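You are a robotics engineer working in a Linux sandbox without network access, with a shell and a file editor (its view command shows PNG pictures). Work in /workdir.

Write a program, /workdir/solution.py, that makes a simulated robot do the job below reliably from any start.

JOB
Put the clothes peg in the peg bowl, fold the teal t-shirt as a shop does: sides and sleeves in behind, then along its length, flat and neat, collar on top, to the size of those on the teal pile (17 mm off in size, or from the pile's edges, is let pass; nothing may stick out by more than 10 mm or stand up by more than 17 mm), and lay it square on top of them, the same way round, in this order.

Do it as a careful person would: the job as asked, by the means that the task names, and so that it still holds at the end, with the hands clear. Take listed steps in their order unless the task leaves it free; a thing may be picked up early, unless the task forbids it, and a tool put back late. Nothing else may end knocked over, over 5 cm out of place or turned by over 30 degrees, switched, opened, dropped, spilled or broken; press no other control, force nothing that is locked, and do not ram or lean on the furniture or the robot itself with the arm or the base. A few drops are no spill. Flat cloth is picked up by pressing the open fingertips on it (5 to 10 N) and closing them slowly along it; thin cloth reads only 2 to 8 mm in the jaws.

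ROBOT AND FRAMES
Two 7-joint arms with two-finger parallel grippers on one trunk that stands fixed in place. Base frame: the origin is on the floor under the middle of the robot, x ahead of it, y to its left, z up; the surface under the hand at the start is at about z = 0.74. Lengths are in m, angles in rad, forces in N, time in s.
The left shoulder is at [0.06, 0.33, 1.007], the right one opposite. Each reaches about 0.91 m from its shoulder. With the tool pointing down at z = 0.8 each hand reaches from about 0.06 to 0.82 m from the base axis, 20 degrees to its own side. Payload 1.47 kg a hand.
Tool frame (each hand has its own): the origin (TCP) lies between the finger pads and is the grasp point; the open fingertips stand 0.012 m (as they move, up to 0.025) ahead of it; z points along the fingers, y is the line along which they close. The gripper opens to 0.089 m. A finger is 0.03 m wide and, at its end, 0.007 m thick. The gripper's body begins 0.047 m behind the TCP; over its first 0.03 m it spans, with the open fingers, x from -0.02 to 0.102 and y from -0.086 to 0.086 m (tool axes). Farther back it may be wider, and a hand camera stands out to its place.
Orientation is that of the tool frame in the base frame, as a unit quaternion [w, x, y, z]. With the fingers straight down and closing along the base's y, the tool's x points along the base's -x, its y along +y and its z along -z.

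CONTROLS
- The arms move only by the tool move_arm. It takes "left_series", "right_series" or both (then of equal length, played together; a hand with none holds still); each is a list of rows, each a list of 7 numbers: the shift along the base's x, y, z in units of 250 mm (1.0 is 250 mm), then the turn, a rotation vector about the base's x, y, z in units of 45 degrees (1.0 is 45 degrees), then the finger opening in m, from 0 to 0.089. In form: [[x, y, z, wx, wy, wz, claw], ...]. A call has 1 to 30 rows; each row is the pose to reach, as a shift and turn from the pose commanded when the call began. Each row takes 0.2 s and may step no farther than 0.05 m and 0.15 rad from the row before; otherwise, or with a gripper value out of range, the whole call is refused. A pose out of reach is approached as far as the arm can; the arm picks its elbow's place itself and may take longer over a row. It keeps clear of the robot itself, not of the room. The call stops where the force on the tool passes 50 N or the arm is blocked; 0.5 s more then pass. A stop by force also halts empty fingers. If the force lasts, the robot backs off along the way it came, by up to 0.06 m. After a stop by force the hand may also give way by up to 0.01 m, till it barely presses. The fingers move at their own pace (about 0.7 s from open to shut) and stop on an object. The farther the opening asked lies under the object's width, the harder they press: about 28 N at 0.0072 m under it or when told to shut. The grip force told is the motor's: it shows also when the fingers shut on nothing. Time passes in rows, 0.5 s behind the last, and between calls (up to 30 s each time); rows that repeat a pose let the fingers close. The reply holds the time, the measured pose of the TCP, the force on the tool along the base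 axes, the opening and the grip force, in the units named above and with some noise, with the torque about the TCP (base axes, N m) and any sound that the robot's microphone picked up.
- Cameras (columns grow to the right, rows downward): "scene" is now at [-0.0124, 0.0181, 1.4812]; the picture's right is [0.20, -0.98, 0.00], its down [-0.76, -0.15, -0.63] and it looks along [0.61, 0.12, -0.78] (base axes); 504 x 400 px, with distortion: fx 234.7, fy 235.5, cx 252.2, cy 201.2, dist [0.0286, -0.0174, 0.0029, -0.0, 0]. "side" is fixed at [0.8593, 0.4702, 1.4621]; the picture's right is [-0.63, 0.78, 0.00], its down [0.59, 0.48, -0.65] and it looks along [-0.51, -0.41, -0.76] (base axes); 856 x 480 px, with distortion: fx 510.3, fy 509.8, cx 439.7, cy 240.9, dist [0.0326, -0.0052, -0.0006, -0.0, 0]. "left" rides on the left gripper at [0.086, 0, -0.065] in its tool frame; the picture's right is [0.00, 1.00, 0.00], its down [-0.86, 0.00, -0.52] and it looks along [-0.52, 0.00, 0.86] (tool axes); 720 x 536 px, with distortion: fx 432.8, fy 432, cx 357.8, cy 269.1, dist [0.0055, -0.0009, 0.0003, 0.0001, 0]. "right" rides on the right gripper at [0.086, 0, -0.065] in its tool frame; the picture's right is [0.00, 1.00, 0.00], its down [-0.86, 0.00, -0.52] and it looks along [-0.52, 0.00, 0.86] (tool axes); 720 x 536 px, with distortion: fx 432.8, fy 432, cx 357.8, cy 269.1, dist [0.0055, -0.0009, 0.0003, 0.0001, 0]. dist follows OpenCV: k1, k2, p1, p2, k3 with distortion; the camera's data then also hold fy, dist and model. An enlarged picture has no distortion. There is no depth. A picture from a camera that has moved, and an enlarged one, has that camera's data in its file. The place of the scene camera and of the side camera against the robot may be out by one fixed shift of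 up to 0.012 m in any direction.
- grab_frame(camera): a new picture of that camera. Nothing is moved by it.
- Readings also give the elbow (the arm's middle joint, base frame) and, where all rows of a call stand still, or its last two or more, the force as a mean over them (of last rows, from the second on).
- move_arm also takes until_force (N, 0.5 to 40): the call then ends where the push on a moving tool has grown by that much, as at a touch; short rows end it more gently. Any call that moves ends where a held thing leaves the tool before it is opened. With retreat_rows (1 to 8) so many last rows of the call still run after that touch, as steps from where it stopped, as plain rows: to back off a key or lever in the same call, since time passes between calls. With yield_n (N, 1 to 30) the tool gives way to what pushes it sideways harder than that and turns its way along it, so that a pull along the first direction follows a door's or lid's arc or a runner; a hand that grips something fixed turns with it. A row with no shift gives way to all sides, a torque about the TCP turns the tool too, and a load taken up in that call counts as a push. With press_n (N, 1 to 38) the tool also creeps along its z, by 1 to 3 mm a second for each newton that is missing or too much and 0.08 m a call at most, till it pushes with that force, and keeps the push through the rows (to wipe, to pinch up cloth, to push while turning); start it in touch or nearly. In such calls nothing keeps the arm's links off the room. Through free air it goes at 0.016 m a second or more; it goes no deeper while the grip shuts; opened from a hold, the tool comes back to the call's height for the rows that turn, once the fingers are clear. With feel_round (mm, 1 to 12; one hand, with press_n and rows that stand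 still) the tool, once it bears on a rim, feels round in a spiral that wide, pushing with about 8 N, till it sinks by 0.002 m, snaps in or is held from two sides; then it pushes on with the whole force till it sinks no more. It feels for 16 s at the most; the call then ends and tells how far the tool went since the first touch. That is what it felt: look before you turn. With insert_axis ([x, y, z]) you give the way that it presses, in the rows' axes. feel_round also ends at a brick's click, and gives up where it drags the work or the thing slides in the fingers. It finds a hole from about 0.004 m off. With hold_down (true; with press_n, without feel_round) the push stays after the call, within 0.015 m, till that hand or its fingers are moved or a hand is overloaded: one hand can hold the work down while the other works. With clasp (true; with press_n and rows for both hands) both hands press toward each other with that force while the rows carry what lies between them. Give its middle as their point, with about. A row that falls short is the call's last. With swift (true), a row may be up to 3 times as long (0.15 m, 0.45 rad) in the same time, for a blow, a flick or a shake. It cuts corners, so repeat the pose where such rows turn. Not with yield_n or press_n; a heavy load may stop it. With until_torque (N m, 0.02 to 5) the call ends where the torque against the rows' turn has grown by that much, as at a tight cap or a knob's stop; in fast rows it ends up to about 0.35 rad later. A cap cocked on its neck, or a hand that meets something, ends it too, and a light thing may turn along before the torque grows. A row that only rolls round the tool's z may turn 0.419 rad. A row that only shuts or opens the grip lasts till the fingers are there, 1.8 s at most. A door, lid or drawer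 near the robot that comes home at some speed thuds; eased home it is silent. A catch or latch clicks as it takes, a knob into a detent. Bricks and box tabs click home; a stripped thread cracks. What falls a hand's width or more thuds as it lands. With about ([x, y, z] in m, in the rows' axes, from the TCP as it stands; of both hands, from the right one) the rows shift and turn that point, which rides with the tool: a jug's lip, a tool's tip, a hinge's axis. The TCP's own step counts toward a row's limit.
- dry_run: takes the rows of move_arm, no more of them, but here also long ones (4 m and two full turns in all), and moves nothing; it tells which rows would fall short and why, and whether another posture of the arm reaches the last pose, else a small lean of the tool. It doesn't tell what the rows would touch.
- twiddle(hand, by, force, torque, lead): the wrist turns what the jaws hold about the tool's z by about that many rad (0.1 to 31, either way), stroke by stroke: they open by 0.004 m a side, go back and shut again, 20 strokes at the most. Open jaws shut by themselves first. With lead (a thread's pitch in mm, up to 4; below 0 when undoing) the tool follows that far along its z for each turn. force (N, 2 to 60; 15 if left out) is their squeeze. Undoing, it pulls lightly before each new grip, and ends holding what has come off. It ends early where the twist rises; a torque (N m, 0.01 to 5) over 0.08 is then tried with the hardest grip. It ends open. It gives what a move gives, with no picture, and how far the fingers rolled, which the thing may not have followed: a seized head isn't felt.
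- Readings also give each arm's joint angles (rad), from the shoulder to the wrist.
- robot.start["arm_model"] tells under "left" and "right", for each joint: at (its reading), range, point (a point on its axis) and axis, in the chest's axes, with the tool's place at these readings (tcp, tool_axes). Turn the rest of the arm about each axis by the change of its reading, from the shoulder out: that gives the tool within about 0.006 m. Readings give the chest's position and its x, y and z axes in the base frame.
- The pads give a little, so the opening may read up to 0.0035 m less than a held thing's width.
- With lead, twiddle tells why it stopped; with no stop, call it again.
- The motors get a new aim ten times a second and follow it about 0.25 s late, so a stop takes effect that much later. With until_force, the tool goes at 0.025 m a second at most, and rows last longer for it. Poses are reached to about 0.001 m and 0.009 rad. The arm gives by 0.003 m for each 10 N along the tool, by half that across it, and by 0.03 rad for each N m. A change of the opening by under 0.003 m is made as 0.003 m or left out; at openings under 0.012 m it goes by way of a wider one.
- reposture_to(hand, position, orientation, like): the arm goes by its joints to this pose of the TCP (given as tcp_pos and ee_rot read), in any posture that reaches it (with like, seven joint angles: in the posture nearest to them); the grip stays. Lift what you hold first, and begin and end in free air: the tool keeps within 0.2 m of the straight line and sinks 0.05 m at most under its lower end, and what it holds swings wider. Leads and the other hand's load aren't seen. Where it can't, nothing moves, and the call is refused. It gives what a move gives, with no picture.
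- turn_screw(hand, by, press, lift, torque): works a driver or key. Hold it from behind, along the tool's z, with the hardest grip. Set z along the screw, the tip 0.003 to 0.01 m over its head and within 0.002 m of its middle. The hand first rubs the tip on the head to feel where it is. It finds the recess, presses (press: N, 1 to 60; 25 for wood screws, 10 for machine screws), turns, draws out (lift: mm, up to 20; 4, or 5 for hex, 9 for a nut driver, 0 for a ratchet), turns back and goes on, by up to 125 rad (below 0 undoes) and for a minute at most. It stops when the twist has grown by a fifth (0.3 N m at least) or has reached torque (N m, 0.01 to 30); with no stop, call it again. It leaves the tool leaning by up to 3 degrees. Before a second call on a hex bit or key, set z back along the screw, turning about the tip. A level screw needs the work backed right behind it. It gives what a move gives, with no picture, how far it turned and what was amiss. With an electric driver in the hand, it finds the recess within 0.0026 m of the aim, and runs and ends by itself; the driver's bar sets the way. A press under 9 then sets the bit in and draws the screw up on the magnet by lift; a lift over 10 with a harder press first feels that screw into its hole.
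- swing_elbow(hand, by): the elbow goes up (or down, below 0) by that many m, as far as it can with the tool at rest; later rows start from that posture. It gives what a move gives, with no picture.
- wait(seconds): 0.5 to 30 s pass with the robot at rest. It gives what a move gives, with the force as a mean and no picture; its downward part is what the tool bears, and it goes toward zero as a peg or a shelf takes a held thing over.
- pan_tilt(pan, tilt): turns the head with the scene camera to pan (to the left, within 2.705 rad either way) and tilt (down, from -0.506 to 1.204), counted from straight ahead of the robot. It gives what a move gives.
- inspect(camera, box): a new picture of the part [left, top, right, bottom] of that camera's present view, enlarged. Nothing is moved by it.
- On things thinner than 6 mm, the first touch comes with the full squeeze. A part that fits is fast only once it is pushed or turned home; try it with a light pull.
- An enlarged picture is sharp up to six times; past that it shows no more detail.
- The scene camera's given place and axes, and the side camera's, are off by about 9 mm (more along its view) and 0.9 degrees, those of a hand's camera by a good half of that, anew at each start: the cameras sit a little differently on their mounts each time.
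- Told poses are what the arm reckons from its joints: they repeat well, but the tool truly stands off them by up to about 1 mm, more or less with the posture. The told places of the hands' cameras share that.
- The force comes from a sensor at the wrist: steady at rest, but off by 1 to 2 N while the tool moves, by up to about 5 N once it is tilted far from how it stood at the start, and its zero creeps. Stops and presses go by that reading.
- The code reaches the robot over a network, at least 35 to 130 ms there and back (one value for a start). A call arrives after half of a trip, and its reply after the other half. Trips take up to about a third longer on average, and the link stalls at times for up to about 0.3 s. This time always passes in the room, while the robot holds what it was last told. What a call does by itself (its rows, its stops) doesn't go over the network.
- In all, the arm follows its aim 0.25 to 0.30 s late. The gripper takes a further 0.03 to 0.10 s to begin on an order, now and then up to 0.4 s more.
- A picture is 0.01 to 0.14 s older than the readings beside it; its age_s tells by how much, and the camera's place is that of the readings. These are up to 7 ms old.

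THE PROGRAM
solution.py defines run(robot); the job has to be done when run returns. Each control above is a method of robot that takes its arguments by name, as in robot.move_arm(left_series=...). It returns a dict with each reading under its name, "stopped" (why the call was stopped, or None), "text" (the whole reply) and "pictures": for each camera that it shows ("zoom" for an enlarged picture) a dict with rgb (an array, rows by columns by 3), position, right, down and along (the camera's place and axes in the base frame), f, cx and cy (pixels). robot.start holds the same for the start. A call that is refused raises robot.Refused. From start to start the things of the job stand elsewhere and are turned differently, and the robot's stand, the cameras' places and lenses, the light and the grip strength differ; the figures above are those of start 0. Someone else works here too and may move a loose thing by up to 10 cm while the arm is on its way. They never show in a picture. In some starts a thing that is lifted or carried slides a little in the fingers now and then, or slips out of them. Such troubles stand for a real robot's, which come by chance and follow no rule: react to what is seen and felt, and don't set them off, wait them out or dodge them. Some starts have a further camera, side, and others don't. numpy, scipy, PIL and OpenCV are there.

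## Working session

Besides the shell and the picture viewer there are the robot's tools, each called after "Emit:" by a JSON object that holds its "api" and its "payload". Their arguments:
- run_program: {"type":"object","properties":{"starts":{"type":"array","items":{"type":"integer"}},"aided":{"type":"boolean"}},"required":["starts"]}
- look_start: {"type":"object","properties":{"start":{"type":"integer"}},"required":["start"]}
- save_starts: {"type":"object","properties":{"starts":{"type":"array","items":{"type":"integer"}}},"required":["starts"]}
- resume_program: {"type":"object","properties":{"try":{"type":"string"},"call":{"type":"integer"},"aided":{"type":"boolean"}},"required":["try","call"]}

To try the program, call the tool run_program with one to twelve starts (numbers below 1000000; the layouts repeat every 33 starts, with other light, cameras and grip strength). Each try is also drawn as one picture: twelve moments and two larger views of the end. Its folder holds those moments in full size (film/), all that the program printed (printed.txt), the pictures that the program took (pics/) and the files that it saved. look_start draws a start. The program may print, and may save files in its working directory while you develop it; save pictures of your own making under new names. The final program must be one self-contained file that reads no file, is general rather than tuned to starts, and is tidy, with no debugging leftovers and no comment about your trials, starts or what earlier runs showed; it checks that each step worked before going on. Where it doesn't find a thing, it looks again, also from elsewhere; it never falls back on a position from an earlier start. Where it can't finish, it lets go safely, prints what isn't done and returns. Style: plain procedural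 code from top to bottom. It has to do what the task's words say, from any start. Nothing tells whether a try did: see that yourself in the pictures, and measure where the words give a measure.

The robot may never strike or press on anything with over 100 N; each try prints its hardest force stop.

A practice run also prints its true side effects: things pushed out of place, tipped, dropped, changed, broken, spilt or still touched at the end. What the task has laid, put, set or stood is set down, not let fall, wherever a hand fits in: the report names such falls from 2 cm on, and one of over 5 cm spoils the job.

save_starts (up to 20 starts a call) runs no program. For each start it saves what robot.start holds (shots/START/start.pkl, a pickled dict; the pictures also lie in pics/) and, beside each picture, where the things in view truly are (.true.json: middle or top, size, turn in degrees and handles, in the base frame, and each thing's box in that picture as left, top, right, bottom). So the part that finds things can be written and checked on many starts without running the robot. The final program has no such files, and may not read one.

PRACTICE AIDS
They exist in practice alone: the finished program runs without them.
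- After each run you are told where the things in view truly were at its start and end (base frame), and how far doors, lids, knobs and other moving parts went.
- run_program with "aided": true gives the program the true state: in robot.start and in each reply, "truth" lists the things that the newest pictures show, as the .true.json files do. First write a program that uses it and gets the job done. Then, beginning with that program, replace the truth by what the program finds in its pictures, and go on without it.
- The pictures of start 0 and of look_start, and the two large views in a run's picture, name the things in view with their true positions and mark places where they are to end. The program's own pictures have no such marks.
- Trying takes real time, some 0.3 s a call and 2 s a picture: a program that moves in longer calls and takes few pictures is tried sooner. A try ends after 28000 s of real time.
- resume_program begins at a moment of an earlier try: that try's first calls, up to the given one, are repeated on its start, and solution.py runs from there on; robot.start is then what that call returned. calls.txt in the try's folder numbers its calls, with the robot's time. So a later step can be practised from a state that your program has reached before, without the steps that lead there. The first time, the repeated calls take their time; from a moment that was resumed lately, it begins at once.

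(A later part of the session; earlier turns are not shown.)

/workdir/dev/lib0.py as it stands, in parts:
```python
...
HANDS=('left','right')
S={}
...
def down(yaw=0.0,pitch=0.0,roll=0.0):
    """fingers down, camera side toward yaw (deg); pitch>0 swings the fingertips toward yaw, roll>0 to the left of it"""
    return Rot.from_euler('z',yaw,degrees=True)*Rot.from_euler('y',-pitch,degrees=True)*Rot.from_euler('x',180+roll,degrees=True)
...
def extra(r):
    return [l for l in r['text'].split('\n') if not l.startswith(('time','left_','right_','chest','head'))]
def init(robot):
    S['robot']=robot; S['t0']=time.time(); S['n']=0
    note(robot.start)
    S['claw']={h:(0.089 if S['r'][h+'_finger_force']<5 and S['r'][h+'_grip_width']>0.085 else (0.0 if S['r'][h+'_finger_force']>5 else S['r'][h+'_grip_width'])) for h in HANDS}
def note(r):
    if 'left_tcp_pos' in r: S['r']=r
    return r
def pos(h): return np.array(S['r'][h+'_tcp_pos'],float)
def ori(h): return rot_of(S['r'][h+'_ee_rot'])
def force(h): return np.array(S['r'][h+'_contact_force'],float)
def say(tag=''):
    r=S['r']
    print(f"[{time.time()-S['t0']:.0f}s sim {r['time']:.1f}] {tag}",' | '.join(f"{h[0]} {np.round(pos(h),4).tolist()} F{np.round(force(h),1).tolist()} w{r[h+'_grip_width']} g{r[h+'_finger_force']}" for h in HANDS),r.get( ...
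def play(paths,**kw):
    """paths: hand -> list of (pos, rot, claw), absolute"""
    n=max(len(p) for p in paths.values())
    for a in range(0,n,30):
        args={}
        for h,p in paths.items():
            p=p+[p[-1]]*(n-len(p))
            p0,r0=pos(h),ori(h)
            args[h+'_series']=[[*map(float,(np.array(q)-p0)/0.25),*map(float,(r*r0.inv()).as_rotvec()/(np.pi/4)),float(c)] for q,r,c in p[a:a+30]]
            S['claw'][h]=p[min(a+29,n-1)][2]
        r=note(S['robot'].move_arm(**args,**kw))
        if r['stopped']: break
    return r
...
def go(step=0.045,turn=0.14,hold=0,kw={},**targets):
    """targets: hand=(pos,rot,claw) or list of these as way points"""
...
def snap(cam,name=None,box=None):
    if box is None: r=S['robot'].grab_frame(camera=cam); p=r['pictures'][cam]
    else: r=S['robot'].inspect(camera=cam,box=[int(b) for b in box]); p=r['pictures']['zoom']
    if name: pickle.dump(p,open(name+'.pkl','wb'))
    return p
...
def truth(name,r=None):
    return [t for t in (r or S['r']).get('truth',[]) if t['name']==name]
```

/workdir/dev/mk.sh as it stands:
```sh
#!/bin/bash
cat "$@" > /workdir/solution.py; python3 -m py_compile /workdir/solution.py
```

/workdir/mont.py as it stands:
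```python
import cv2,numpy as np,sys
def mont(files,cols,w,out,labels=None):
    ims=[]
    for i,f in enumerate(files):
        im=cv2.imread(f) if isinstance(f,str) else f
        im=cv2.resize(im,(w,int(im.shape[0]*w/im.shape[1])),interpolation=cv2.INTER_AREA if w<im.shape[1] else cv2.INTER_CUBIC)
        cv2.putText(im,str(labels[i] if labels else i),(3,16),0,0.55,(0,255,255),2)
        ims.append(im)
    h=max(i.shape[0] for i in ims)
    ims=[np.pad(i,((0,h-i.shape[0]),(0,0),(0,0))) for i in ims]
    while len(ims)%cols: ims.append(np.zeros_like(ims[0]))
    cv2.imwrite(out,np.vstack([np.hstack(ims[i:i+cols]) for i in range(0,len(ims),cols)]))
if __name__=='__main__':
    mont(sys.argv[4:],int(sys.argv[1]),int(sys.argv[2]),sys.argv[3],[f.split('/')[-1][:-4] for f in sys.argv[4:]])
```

View /workdir/v/lay.png

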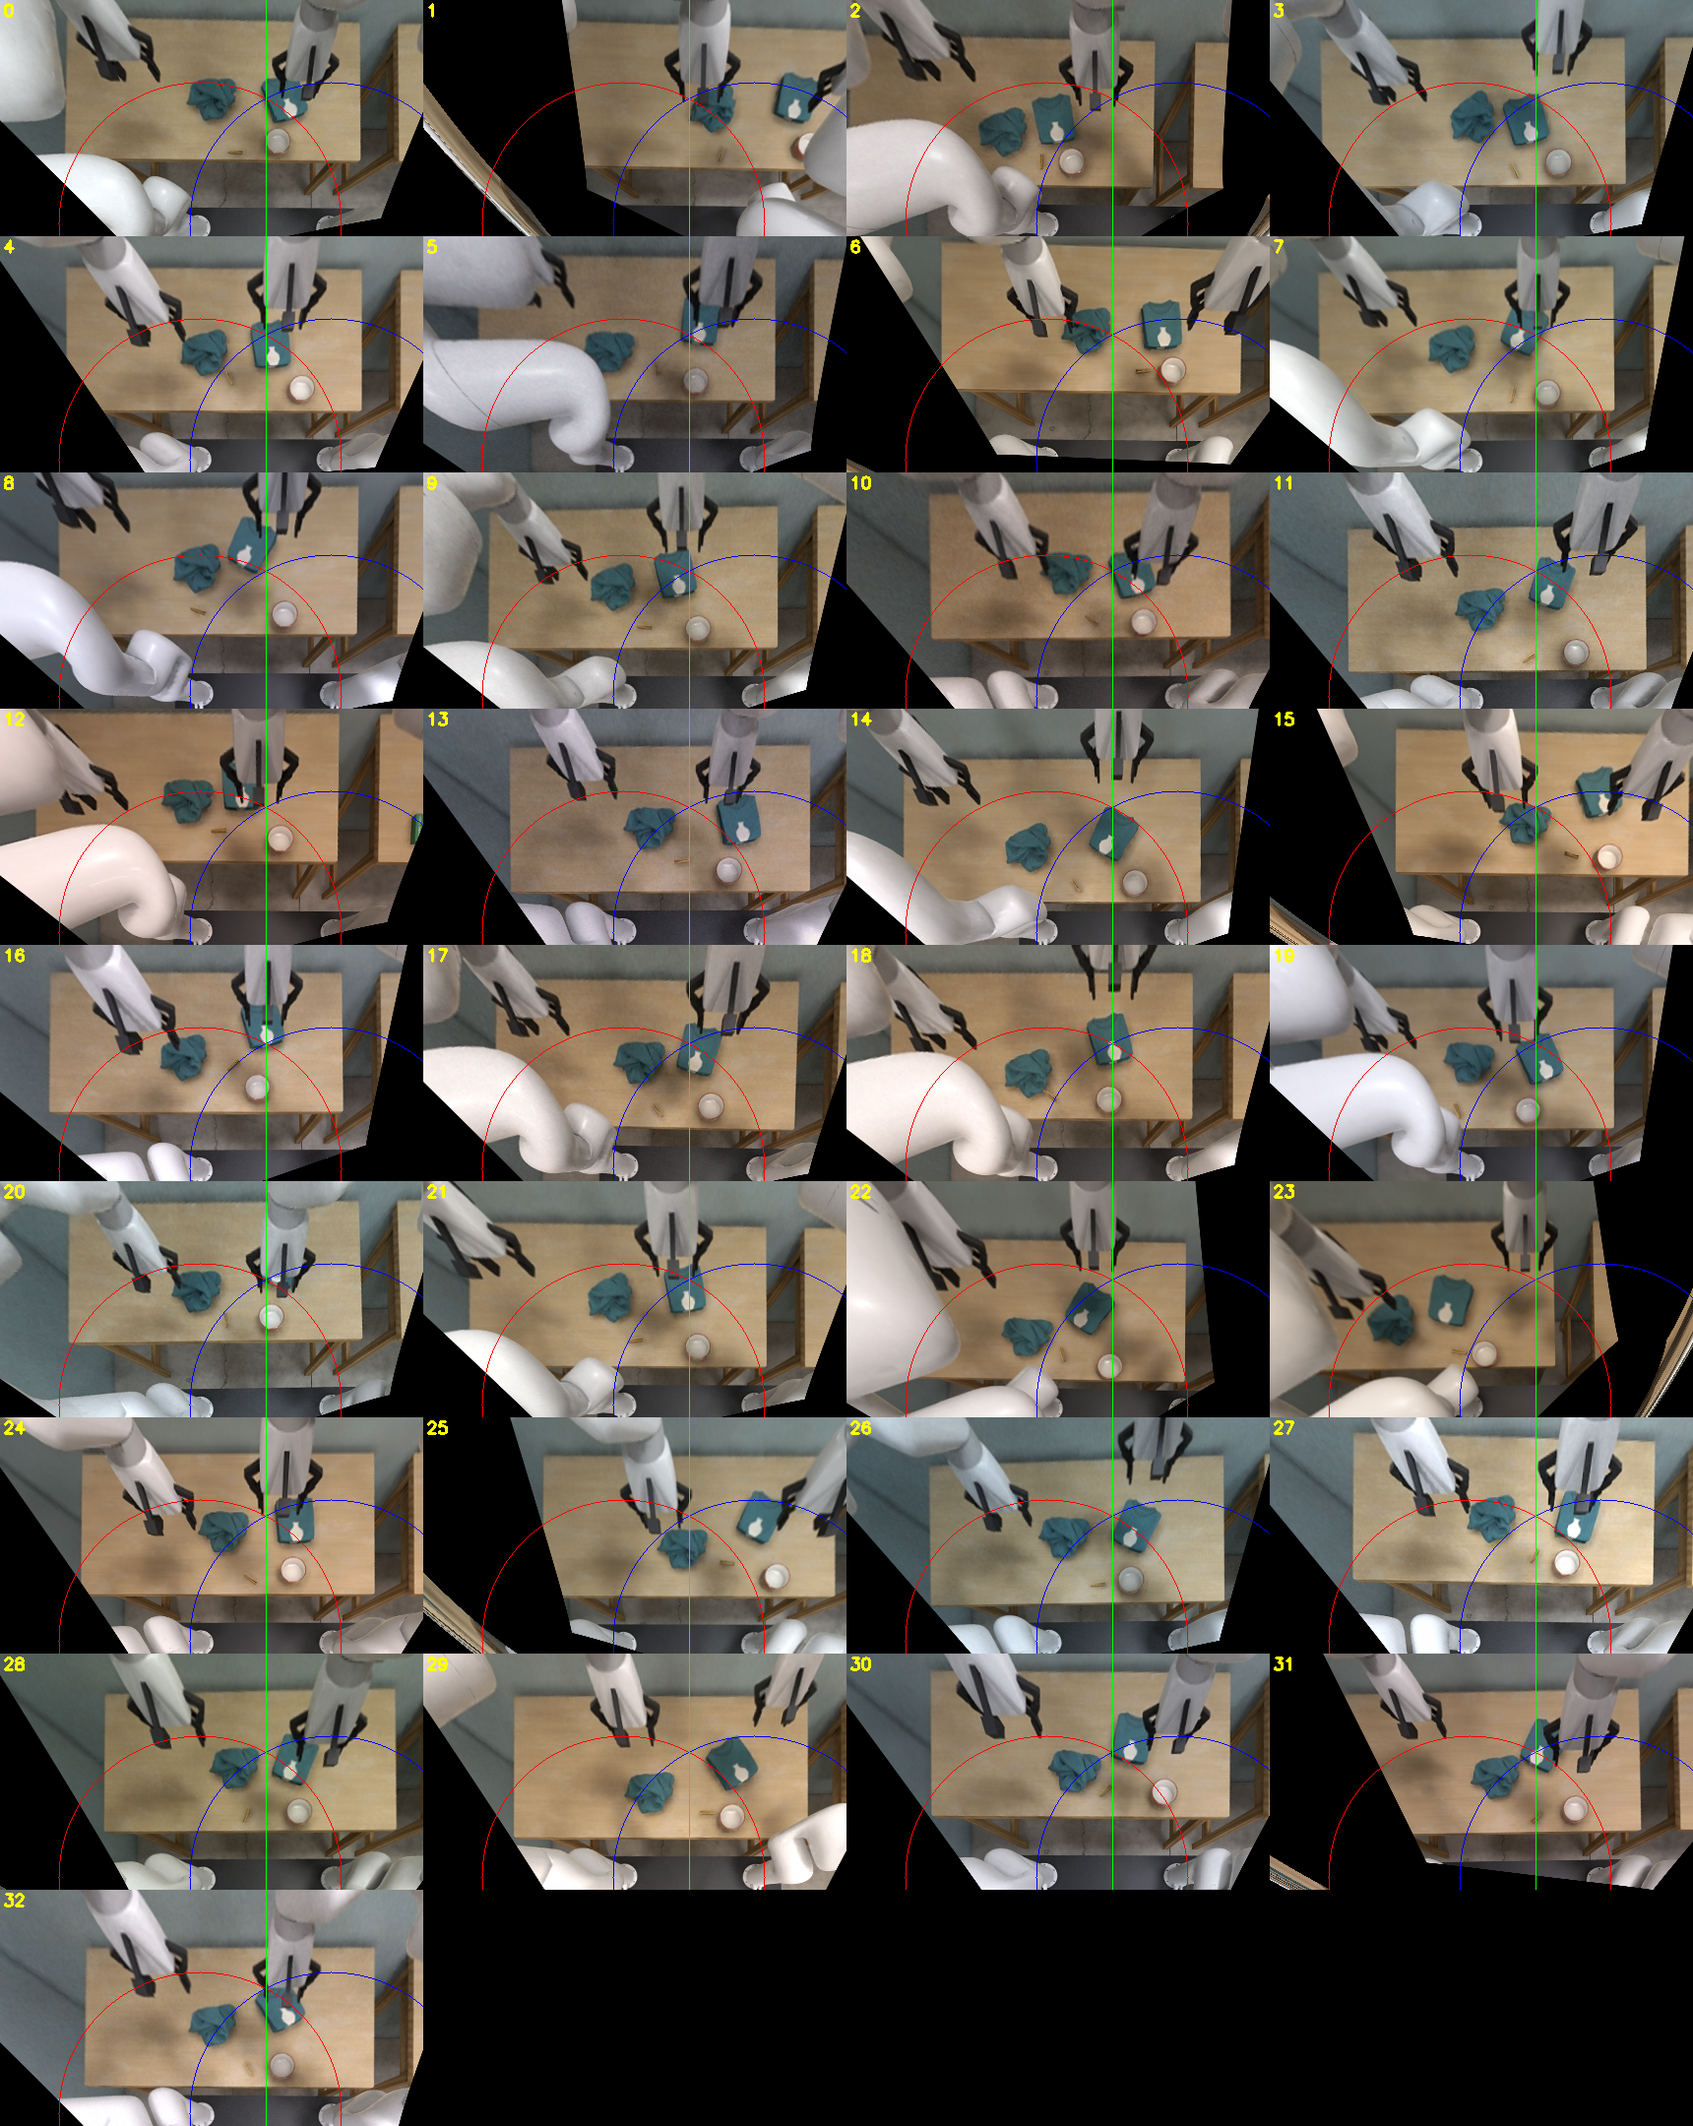

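Emit:
{"api": "run_program", "payload": {"starts": [4], "aided": true}}

```text
start 4: the program ran to its end; ended at 27 s after 17 calls; force stops 0; side effects: smock is still touched; picture: runs/004_start4/film.png
truly, at the start (base frame, m): clothes peg middle [0.471, 0.173, 0.746], turned -159.0 degrees; peg bowl middle [0.399, -0.182, 0.763], turned -86.0 degrees; teal t-shirt middle [0.593, 0.288, 0.766], its own corners (two of the hem, then the upper outer ends) [[0.611, 0.282, 0.741], [0.574, 0.338, 0.741], [0.551, 0.373, 0.745], [0.662, 0.217, 0.741]], the middle of its top edge [0.587, 0.402, 0.741], 24% lying open; folded teal t-shirt middle [0.628, -0.036, 0.771], turned -83.0 degrees; folded teal t-shirt middle [0.64, -0.027, 0.75], turned -86.0 degrees
truly, at the end (base frame, m): clothes peg middle [0.471, 0.173, 0.746], turned -159.0 degrees; peg bowl middle [0.399, -0.182, 0.763], turned -86.0 degrees; teal t-shirt middle [0.48, 0.227, 1.131], its own corners (two of the hem, then the upper outer ends) [[0.453, 0.155, 1.072], [0.46, 0.235, 0.914], [0.489, 0.251, 0.928], [0.478, 0.219, 1.343]], the middle of its top edge [0.528, 0.263, 1.146], 12% lying open; folded teal t-shirt middle [0.628, -0.036, 0.771], turned -83.0 degrees
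.0] w0.0887 g0.0  
[2s sim 3.9] rp l [0.4497, 0.3501, 1.0502] F[0.1, 0.1, 0.1] w0.0887 g0.0 | r [0.3885, -0.0492, 1.0977] F[0.1, -0.1, -0.1] w0.0887 g0.0  
[0.016, -0.3, -0.058, 2.108, -0.021, 1.333, -0.035]
[4s sim 7.1] rp l [0.4497, 0.3501, 1.0502] F[0.0, 0.0, 0.0] w0.0887 g0.1 | r [0.4001, -0.3006, 1.0502] F[0.0, 0.1, 0.4] w0.0887 g0.1  
[-0.826, -0.648, 0.677, 2.229, 0.389, 1.456, -0.3]
[5s sim 8.7] look l [0.6435, 0.2877, 1.0503] F[1.1, -0.2, 0.2] w0.0887 g0.0 | r [0.4, -0.3005, 1.0503] F[0.0, 0.2, 0.2] w0.0887 g0.0  ["left joints allow a turn about the tool's z of: [3.142, -2.793]"]
[11s sim 10.8] above l [0.6542, 0.2147, 0.8189] F[0.1, 0.1, -0.1] w0.0499 g0.1 | r [0.4, -0.3003, 1.0503] F[-0.1, 0.0, 0.3] w0.0887 g0.1  ["left joints allow a turn about the tool's z of: [3.665, -3.316]"]
[25s sim 14.1] touch l [0.6558, 0.2151, 0.7688] F[0.5, -0.2, 1.4] w0.0499 g0.6 | r [0.4, -0.3002, 1.0503] F[-0.1, 0.2, 0.2] w0.0887 g0.1 stopped in row 4 (left hand): the force on the tool changed by as much as was asked; the commanded pose now lies on the row's line, as far along as the tool got ["left joints allow a turn about the tool's z of: [3.665, -3.316]", "stopped in row 4 (left hand): the force on the tool changed by as much as was asked; the commanded pose now lies on the row's line, as far along as the tool got"]
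[42s sim 17.6] pinch l [0.6567, 0.2158, 0.7695] F[-0.7, 1.3, 6.2] w0.0067 g17.3 | r [0.3999, -0.3002, 1.0504] F[0.0, 0.0, 0.3] w0.0887 g0.1  ["left joints allow a turn about the tool's z of: [3.665, -3.316]"]
[53s sim 19.7] lift l [0.5482, 0.2196, 0.997] F[0.0, 0.1, -0.3] w0.0067 g16.4 | r [0.4, -0.3001, 1.0503] F[-0.2, -0.2, 0.4] w0.0887 g0.1  ["left joints allow a turn about the tool's z of: [3.316, -2.793]"]
[65s sim 22.5] lift l [0.45, 0.2198, 1.3494] F[2.1, -0.8, -0.4] w0.0067 g16.4 | r [0.4, -0.3001, 1.0503] F[-0.1, 0.2, 0.1] w0.0887 g0.0  ["left joints allow a turn about the tool's z of: [3.84, -3.491]"]
[79s sim 26.8] view l [0.4503, 0.2198, 1.3491] F[2.1, -0.5, -0.5] w0.0067 g16.5 | r [0.4003, -0.2009, 1.0991] F[-0.4, 0.5, 1.2] w0.0887 g0.0  ["right joints allow a turn about the tool's z of: [5.411, -0.524]"]
[{'name': 'teal t-shirt', 'centre': [0.481, 0.227, 1.131], 'corners': [[0.408, 0.273, 0.995], [0.436, 0.164, 1.064], [0.544, 0.152, 1.012], [0.535, 0.29, 1.097]], 'top_z': 1.375, 'own_corners': [[0.452, 0.154, 1.071], [0.46, 0.235, 0.914], [0.489, 0.251, 0.928], [0.478, 0.219, 1.343]], 'lies_open': 0.12, 'neck': [0.528, 0.264, 1.146]}]
```

```bash
cd /workdir; ls runs/004_start4/pics; python3 mont.py 3 640 v/a.png $(ls runs/004_start4/pics/*.png | tail -7)
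```

```text
000_left.json
000_left.png
000_right.json
000_right.png
000_scene.json
000_scene.png
000_side.json
000_side.png
005_left.json
005_left.png
007_left.json
007_left.png
011_left.json
011_left.png
014_side.json
014_side.png
015_scene.json
015_scene.png
017_side.json
017_side.png
018_scene.json
018_scene.png
020_right.json
020_right.png
```

View /workdir/v/a.png

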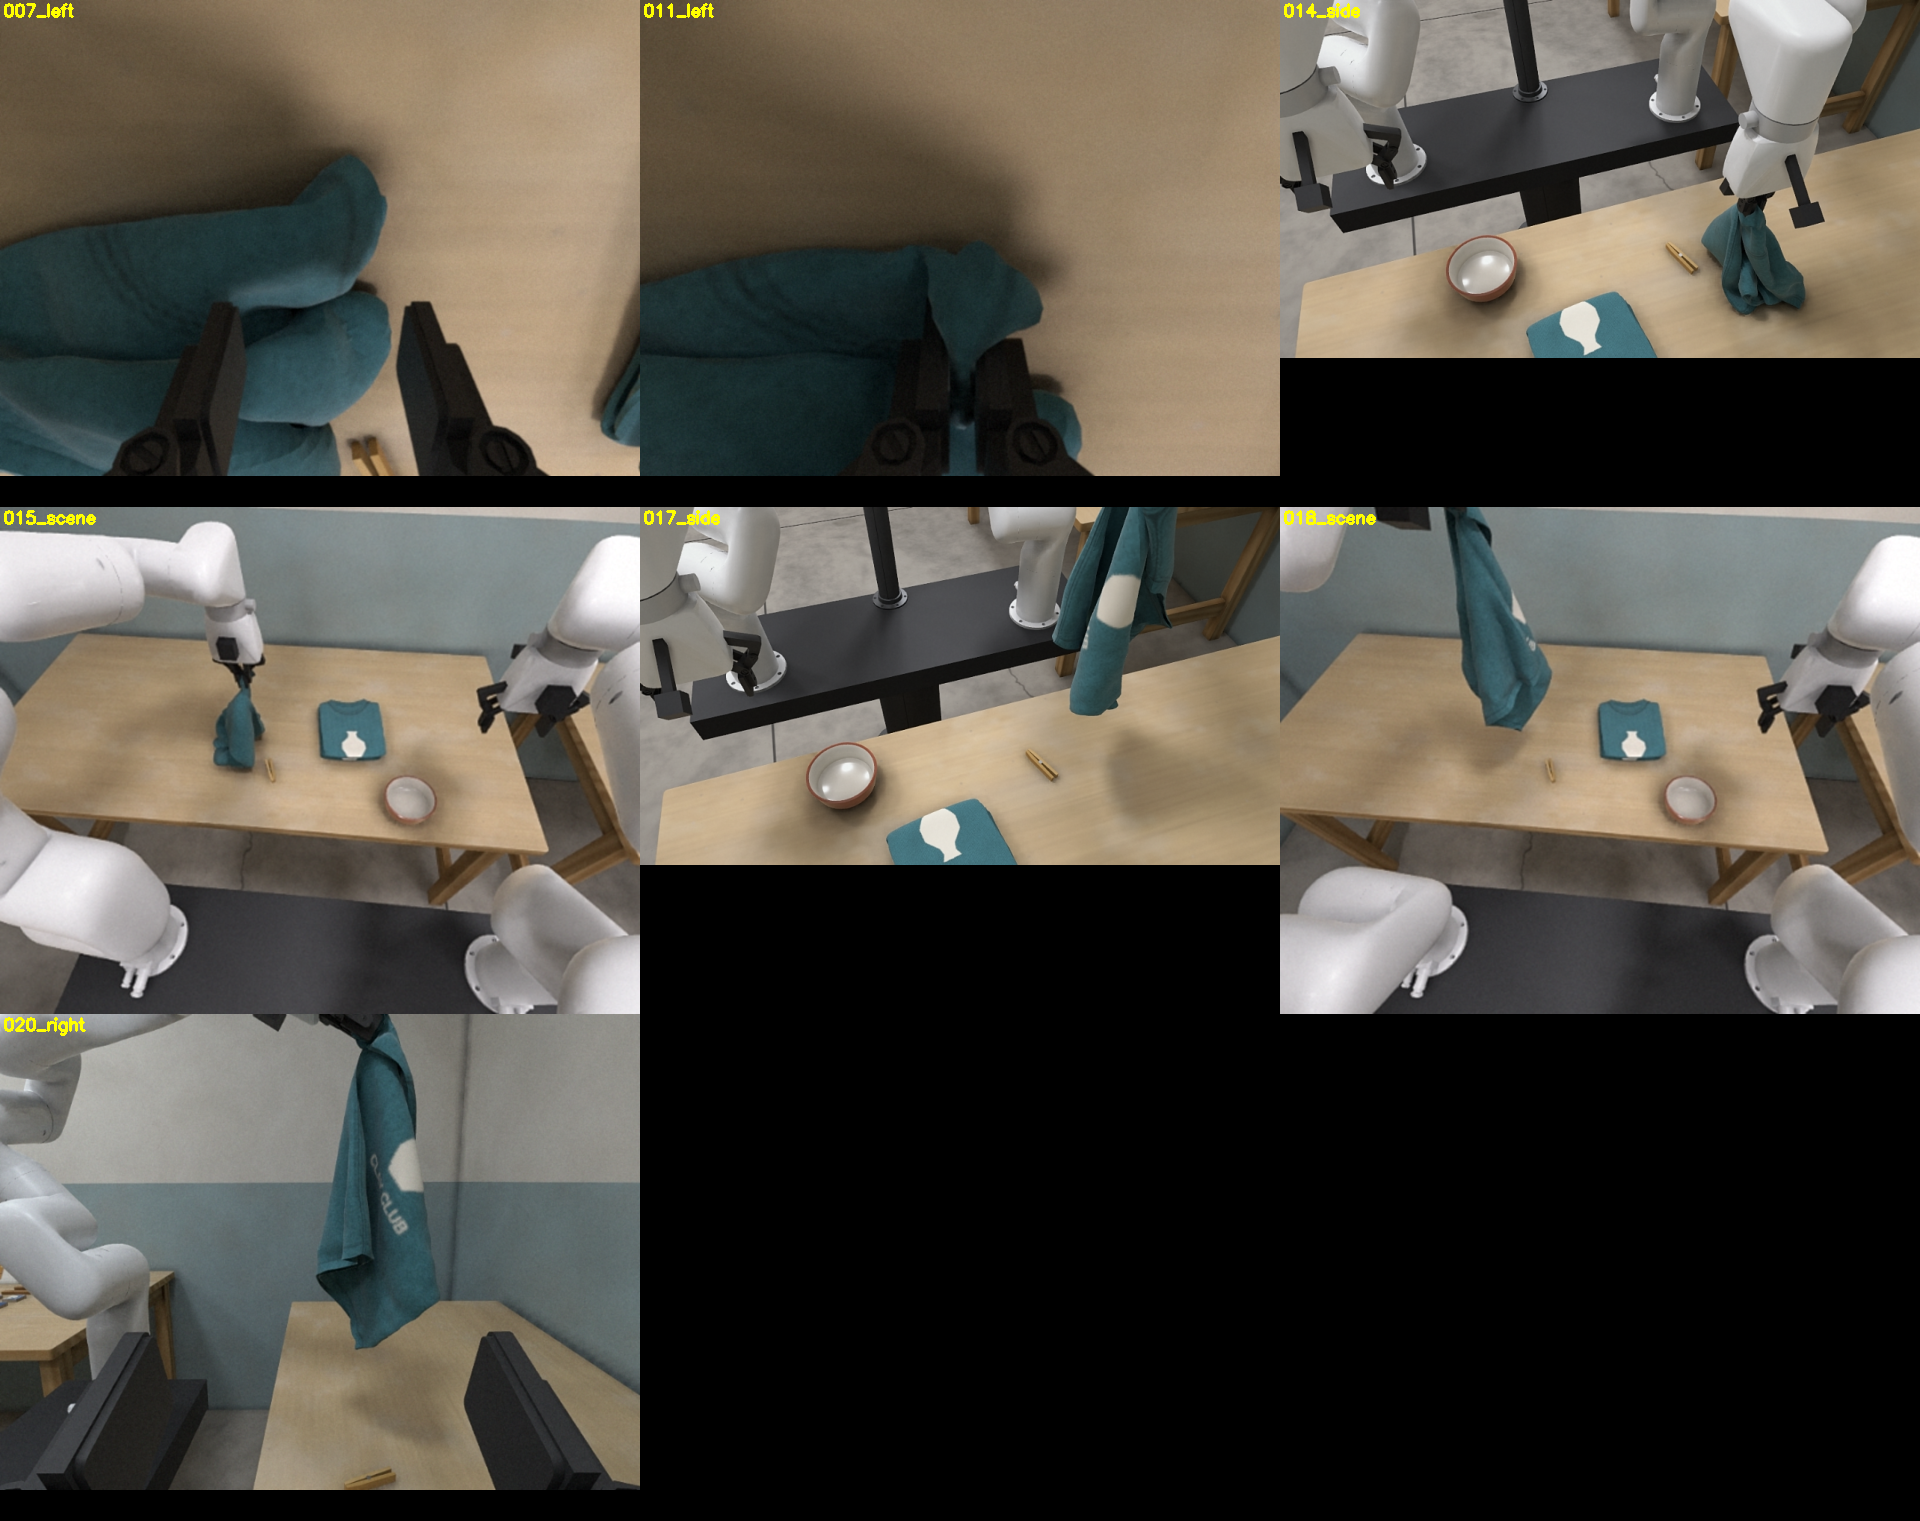

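```bash
cd /workdir; which gcc cc g++ clang tcc; python3 -c "import numba" ; python3 - <<'E'
s=open('/workdir/dev/lib0.py').read()
a=s.index('def say('); b=s.index('def play')
s=s[:a]+'''def say(tag='',hs=HANDS):
    r=S['r']
    print(f"[{time.time()-S['t0']:.0f}s sim {r['time']:.1f}] {tag}",' | '.join(f"{h[0]} {np.round(pos(h),3).tolist()} F{np.round(force(h),1).tolist()} w{r[h+'_grip_width']} g{r[h+'_finger_force']}" for h in hs),[e[:150] for e in extra(r) if 'joints allow' not in e] or '',flush=True)
def shirt(tag=''):
    t=truth('teal t-shirt',S.get('tr'))
    if t:
        t=t[0]; print('   T',tag,t['own_corners'],'neck',t['neck'],'open',t['lies_open'],'top',t['top_z'],flush=True); return t
'''+s[b:]
s=s.replace("    if 'left_tcp_pos' in r: S['r']=r\n","    if 'left_tcp_pos' in r: S['r']=r\n    if r.get('truth'): S['tr']=r\n")
s=s.replace("    if name: pickle.dump","    if r.get('truth'): S['tr']=r\n    if name: pickle.dump")
open('/workdir/dev/lib0.py','w').write(s)
E
cat > dev/e3.py <<'E'
def run(robot):
    init(robot); say('start'); shirt()
    p=pos('left'); r=ori('left')
    play({'left':[(p+[0,0,dz],r,0) for dz in (0.08,0.08,-0.04,-0.04,0.08,0.08,-0.04,-0.04,0,0,0,0)]},swift=True); say('shake'); snap('right'); shirt()
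    for k in range(3):
        go(left=(None,Rot.from_euler('z',-40,degrees=True)*ori('left'))); snap('right'); shirt()
    go(left=(p,r),hold=3); snap('right'); shirt()
    note(robot.wait(seconds=1)); snap('right'); shirt(); say()
E
dev/mk.sh dev/lib0.py dev/e3.py
```

```text
which: no gcc in (/usr/local/sbin:/usr/local/bin:/usr/sbin:/usr/bin:/sbin:/bin)
which: no cc in (/usr/local/sbin:/usr/local/bin:/usr/sbin:/usr/bin:/sbin:/bin)
which: no g++ in (/usr/local/sbin:/usr/local/bin:/usr/sbin:/usr/bin:/sbin:/bin)
which: no clang in (/usr/local/sbin:/usr/local/bin:/usr/sbin:/usr/bin:/sbin:/bin)
which: no tcc in (/usr/local/sbin:/usr/local/bin:/usr/sbin:/usr/bin:/sbin:/bin)
Traceback (most recent call last):
  File "<string>", line 1, in <module>
    import numba
ModuleNotFoundError: No module named 'numba'
```

Emit:
{"api": "resume_program", "payload": {"try": "runs/004_start4", "call": 17, "aided": true}}

```text
start 4: the program ran to its end; ended at 42 s after 12 calls; force stops 0; side effects: smock is still touched; picture: runs/005_start4/film.png
truly, at the start (base frame, m): clothes peg middle [0.471, 0.173, 0.746], turned -159.0 degrees; peg bowl middle [0.399, -0.182, 0.763], turned -86.0 degrees; teal t-shirt middle [0.593, 0.288, 0.766], its own corners (two of the hem, then the upper outer ends) [[0.611, 0.282, 0.741], [0.574, 0.338, 0.741], [0.551, 0.373, 0.745], [0.662, 0.217, 0.741]], the middle of its top edge [0.587, 0.402, 0.741], 24% lying open; folded teal t-shirt middle [0.628, -0.036, 0.771], turned -83.0 degrees; folded teal t-shirt middle [0.64, -0.027, 0.75], turned -86.0 degrees
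truly, at the end (base frame, m): clothes peg middle [0.471, 0.173, 0.746], turned -159.0 degrees; peg bowl middle [0.399, -0.182, 0.763], turned -86.0 degrees; teal t-shirt middle [0.477, 0.228, 1.129], its own corners (two of the hem, then the upper outer ends) [[0.463, 0.156, 1.071], [0.454, 0.237, 0.91], [0.481, 0.249, 0.923], [0.484, 0.22, 1.342]], the middle of its top edge [0.509, 0.276, 1.141], 12% lying open; folded teal t-shirt middle [0.628, -0.036, 0.771], turned -83.0 degrees
[0s sim 26.9] start l [0.45, 0.22, 1.349] F[1.8, -0.4, -0.4] w0.0067 g16.0 | r [0.4, -0.201, 1.099] F[-0.7, 0.4, 1.4] w0.0887 g0.0 ['taken']
   T  [[0.453, 0.155, 1.072], [0.46, 0.235, 0.914], [0.489, 0.251, 0.928], [0.478, 0.219, 1.343]] neck [0.528, 0.264, 1.146] open 0.12 top 1.375
[9s sim 30.0] shake l [0.45, 0.22, 1.349] F[1.9, -0.5, -0.4] w0.0067 g16.5 | r [0.4, -0.201, 1.099] F[-0.5, 0.5, 1.1] w0.0887 g0.0 
   T  [[0.464, 0.159, 1.07], [0.456, 0.24, 0.912], [0.487, 0.252, 0.928], [0.478, 0.219, 1.344]] neck [0.526, 0.263, 1.145] open 0.13 top 1.376
   T  [[0.407, 0.174, 1.071], [0.469, 0.227, 0.912], [0.497, 0.21, 0.927], [0.472, 0.201, 1.344]] neck [0.535, 0.196, 1.145] open 0.12 top 1.375
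   T  [[0.389, 0.223, 1.07], [0.471, 0.214, 0.912], [0.481, 0.183, 0.926], [0.455, 0.19, 1.343]] neck [0.501, 0.148, 1.145] open 0.13 top 1.374
   T  [[0.404, 0.257, 1.07], [0.467, 0.202, 0.913], [0.453, 0.171, 0.927], [0.434, 0.194, 1.344]] neck [0.444, 0.13, 1.145] open 0.12 top 1.375
   T  [[0.465, 0.156, 1.071], [0.454, 0.235, 0.91], [0.481, 0.247, 0.923], [0.484, 0.22, 1.342]] neck [0.51, 0.275, 1.141] open 0.12 top 1.371
   T  [[0.464, 0.156, 1.071], [0.454, 0.237, 0.91], [0.481, 0.249, 0.923], [0.484, 0.22, 1.342]] neck [0.509, 0.276, 1.141] open 0.12 top 1.371
[60s sim 41.5]  l [0.451, 0.221, 1.349] F[1.9, -0.2, -0.3] w0.0052 g27.7 | r [0.4, -0.201, 1.099] F[-0.4, 0.5, 0.9] w0.0887 g0.1
```

```bash
cd /workdir; python3 - <<'E'
import glob,cv2
from mont import mont
fs=sorted(glob.glob('runs/005_start4/pics/*right.png'))[-6:]
mont([cv2.imread(f)[0:420,270:560] for f in fs],6,330,'v/a.png')
E
```

```text
(no output)
```

View /workdir/v/a.png

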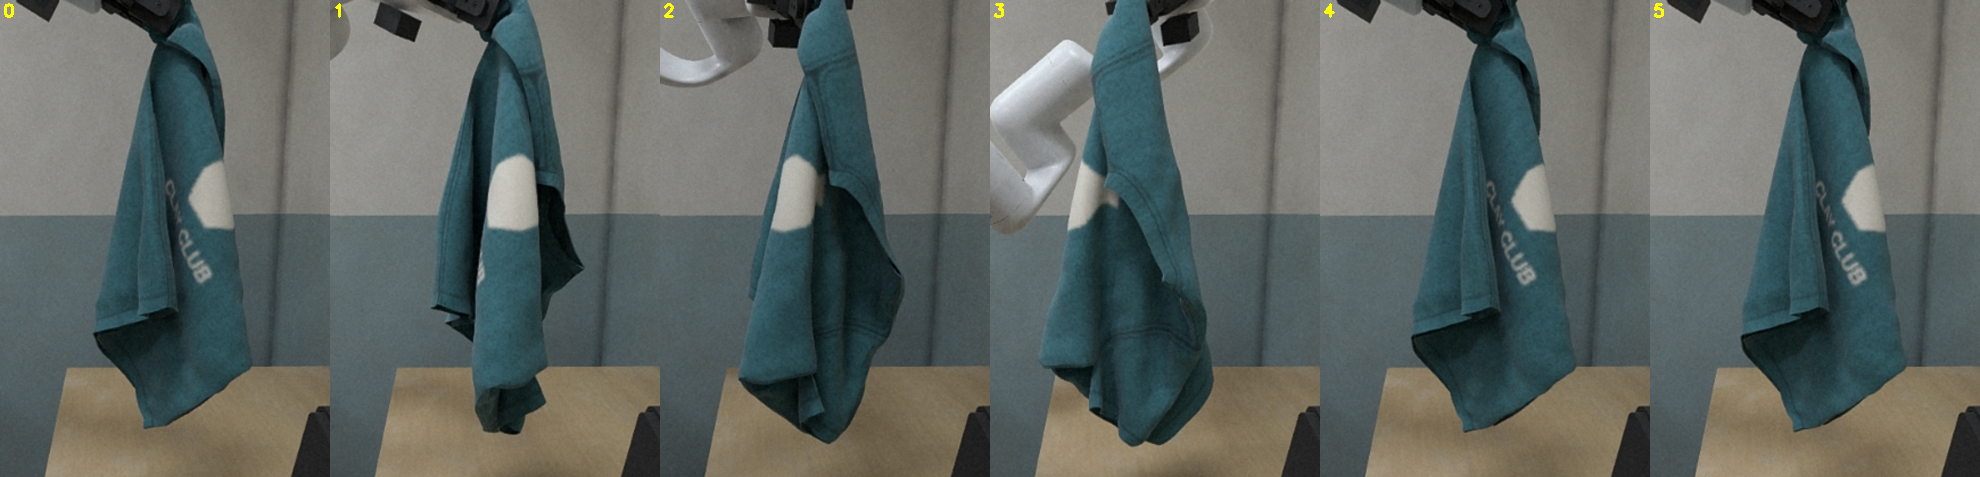

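```bash
cd /workdir; cat runs/005_start4/calls.txt | tail -13; cat > dev/e3.py <<'E'
def run(robot):
    init(robot); say('start'); shirt()
    go(left=([0.45,0.10,1.42],None),hold=2); snap('right'); t=shirt()
    c=np.array(t['own_corners'][2])
    go(right=(c+[0,-0.09,0.008],down(90,90),0.04)); say('pre'); snap('right'); t=shirt()
    c=np.array(t['own_corners'][2])
    go(right=(c+[0,-0.005,0.008],None),step=0.03); say('at'); snap('right'); t=shirt()
    go(right=(None,None,0),hold=3); say('shut'); snap('right'); t=shirt()
    go(left=([0.55,0.22,1.25],down(-50,60)),right=([0.55,-0.12,1.25],down(50,60)),step=0.03); say('up'); snap('scene'); snap('side');t=shirt()
E
dev/mk.sh dev/lib0.py dev/e3.py
```

```text
17 26.9 s grab_frame
18 30.0 s move_arm
19 30.1 s grab_frame
20 31.7 s move_arm
21 31.8 s grab_frame
22 33.5 s move_arm
23 33.6 s grab_frame
24 35.4 s move_arm
25 35.5 s grab_frame
26 39.7 s move_arm
27 39.8 s grab_frame
28 41.5 s wait
29 41.5 s grab_frame
```

Emit:
{"api": "resume_program", "payload": {"try": "runs/005_start4", "call": 25, "aided": true}}

```text
start 4: the program ran to its end; ended at 51 s after 11 calls; force stops 0; side effects: smock is still touched; picture: runs/006_start4/film.png
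truly, at the start (base frame, m): clothes peg middle [0.471, 0.173, 0.746], turned -159.0 degrees; peg bowl middle [0.399, -0.182, 0.763], turned -86.0 degrees; teal t-shirt middle [0.593, 0.288, 0.766], its own corners (two of the hem, then the upper outer ends) [[0.611, 0.282, 0.741], [0.574, 0.338, 0.741], [0.551, 0.373, 0.745], [0.662, 0.217, 0.741]], the middle of its top edge [0.587, 0.402, 0.741], 24% lying open; folded teal t-shirt middle [0.628, -0.036, 0.771], turned -83.0 degrees; folded teal t-shirt middle [0.64, -0.027, 0.75], turned -86.0 degrees
truly, at the end (base frame, m): clothes peg middle [0.471, 0.173, 0.746], turned -159.0 degrees; peg bowl middle [0.399, -0.182, 0.763], turned -86.0 degrees; teal t-shirt middle [0.568, 0.068, 1.129], its own corners (two of the hem, then the upper outer ends) [[0.539, 0.23, 0.961], [0.561, -0.062, 0.935], [0.557, -0.113, 1.239], [0.57, 0.194, 1.244]], the middle of its top edge [0.634, 0.024, 1.153], 24% lying open
[0s sim 35.5] start l [0.45, 0.22, 1.35] F[-0.9, 0.2, 0.6] w0.0064 g15.6 | r [0.4, -0.201, 1.099] F[-0.6, 0.7, 1.4] w0.0887 g0.0 ['taken']
   T  [[0.404, 0.257, 1.07], [0.467, 0.202, 0.913], [0.453, 0.171, 0.927], [0.434, 0.194, 1.344]] neck [0.444, 0.13, 1.145] open 0.12 top 1.375
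   T  [[0.39, 0.19, 1.1], [0.469, 0.115, 0.942], [0.466, 0.086, 0.959], [0.433, 0.142, 1.373]] neck [0.454, 0.076, 1.176] open 0.13 top 1.404
[12s sim 38.6] pre l [0.45, 0.169, 1.378] F[-0.8, 0.0, 0.3] w0.0064 g15.5 | r [0.466, -0.003, 0.967] F[-0.5, 0.4, 0.7] w0.0403 g0.2 
   T  [[0.388, 0.189, 1.1], [0.454, 0.154, 0.94], [0.451, 0.121, 0.956], [0.433, 0.143, 1.373]] neck [0.451, 0.082, 1.174] open 0.13 top 1.404
[18s sim 40.3] at l [0.45, 0.169, 1.379] F[-0.6, 0.1, 0.2] w0.0064 g15.5 | r [0.451, 0.116, 0.964] F[-0.5, 0.2, 0.7] w0.0403 g0.0 
   T  [[0.391, 0.189, 1.1], [0.462, 0.163, 0.941], [0.456, 0.13, 0.956], [0.433, 0.142, 1.373]] neck [0.452, 0.085, 1.173] open 0.12 top 1.404
[40s sim 46.7] shut l [0.45, 0.169, 1.379] F[-0.6, 0.1, 0.3] w0.0064 g15.7 | r [0.451, 0.116, 0.964] F[-0.5, 0.2, 1.0] w0.0029 g9.7 
   T  [[0.39, 0.188, 1.1], [0.464, 0.163, 0.941], [0.451, 0.13, 0.96], [0.433, 0.142, 1.373]] neck [0.453, 0.083, 1.173] open 0.12 top 1.404
[59s sim 50.9] up l [0.55, 0.22, 1.25] F[0.8, -0.7, 0.7] w0.0052 g27.2 | r [0.55, -0.12, 1.25] F[-0.7, -0.2, 0.6] w0.0029 g9.9 
   T  [[0.539, 0.23, 0.961], [0.562, -0.062, 0.935], [0.557, -0.113, 1.239], [0.57, 0.194, 1.244]] neck [0.634, 0.024, 1.154] open 0.24 top 1.273
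```

```bash
cd /workdir; cat > last.sh <<'E'
#!/bin/bash
# last.sh N cols width [run]
d=${4:-$(ls -d /workdir/runs/* | tail -1)}
python3 /workdir/mont.py $2 $3 /workdir/v/a.png $(ls $d/pics/*.png | tail -$1)
E
chmod +x last.sh; ./last.sh 6 3 600
```

```text
(no output)
```

View /workdir/v/a.png

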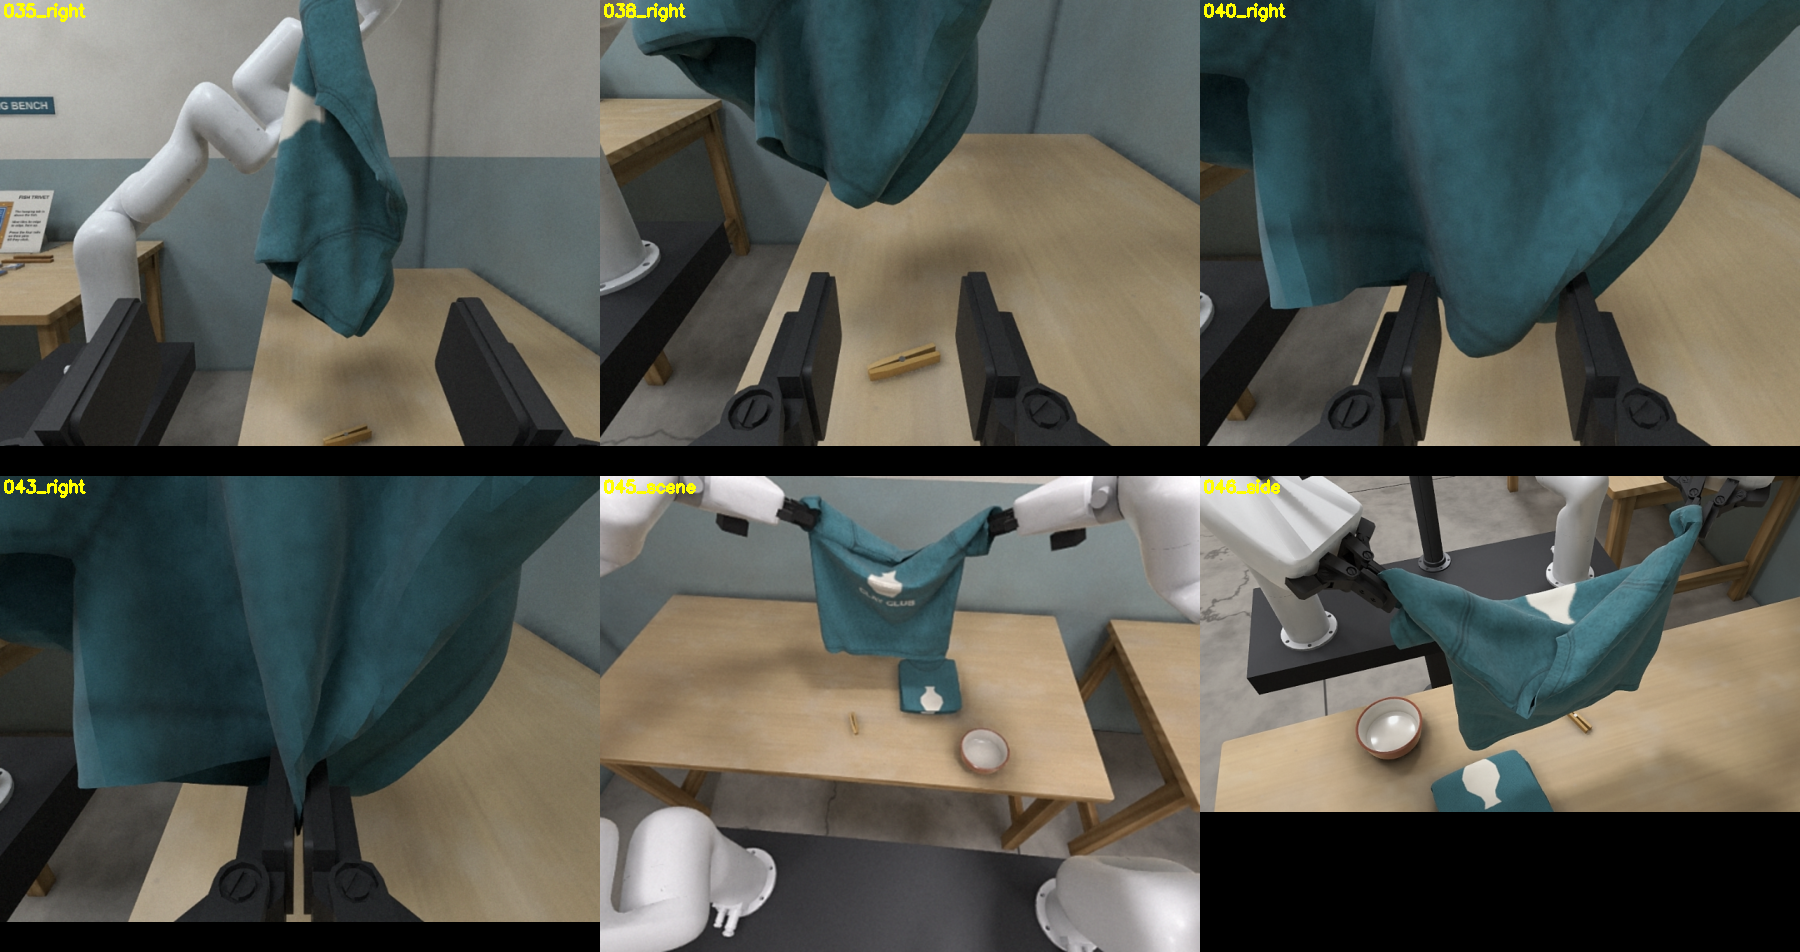

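```bash
cd /workdir; tail -1 runs/006_start4/calls.txt; cat > dev/e3.py <<'E'
def run(robot):
    init(robot); say('start'); shirt()
    for k in range(5):
        go(left=(pos('left')+[0,0.03 if k<2 else 0.015,0],)); say('str'); snap('scene'); t=shirt()
        if force('left')[1]<-3.5: break
    w=pos('left')[1]-pos('right')[1]-0.005
    yr=0.22
    go(left=([0.6,yr+w,1.12],down(-40,45)),right=([0.6,yr,1.12],down(40,45))); say('over'); snap('scene'); shirt()
    go(left=[([0.6,yr+w,1.03],),([0.5,yr+w,0.88],),([0.40,yr+w,0.79],),([0.35,yr+w,0.765],)],right=[([0.6,yr,1.03],),([0.5,yr,0.88],),([0.40,yr,0.79],),([0.35,yr,0.765],)],step=0.04); say('laid'); snap('scene'); snap('side'); shirt()
    go(left=(None,None,0.04),right=(None,None,0.04)); say('open')
    go(left=(pos('left')+[-0.03,0.04,0.1],),right=(pos('right')+[-0.03,-0.04,0.1],)); say('off')
    go(left=([0.55,0.44,1.2],down(0,31),0.089),right=([0.4,-0.2,1.1],down(0,0))); say('look'); snap('left','flat'); snap('scene'); snap('side'); print(shirt())
E
dev/mk.sh dev/lib0.py dev/e3.py
```

```text
36 51.1 s grab_frame
```

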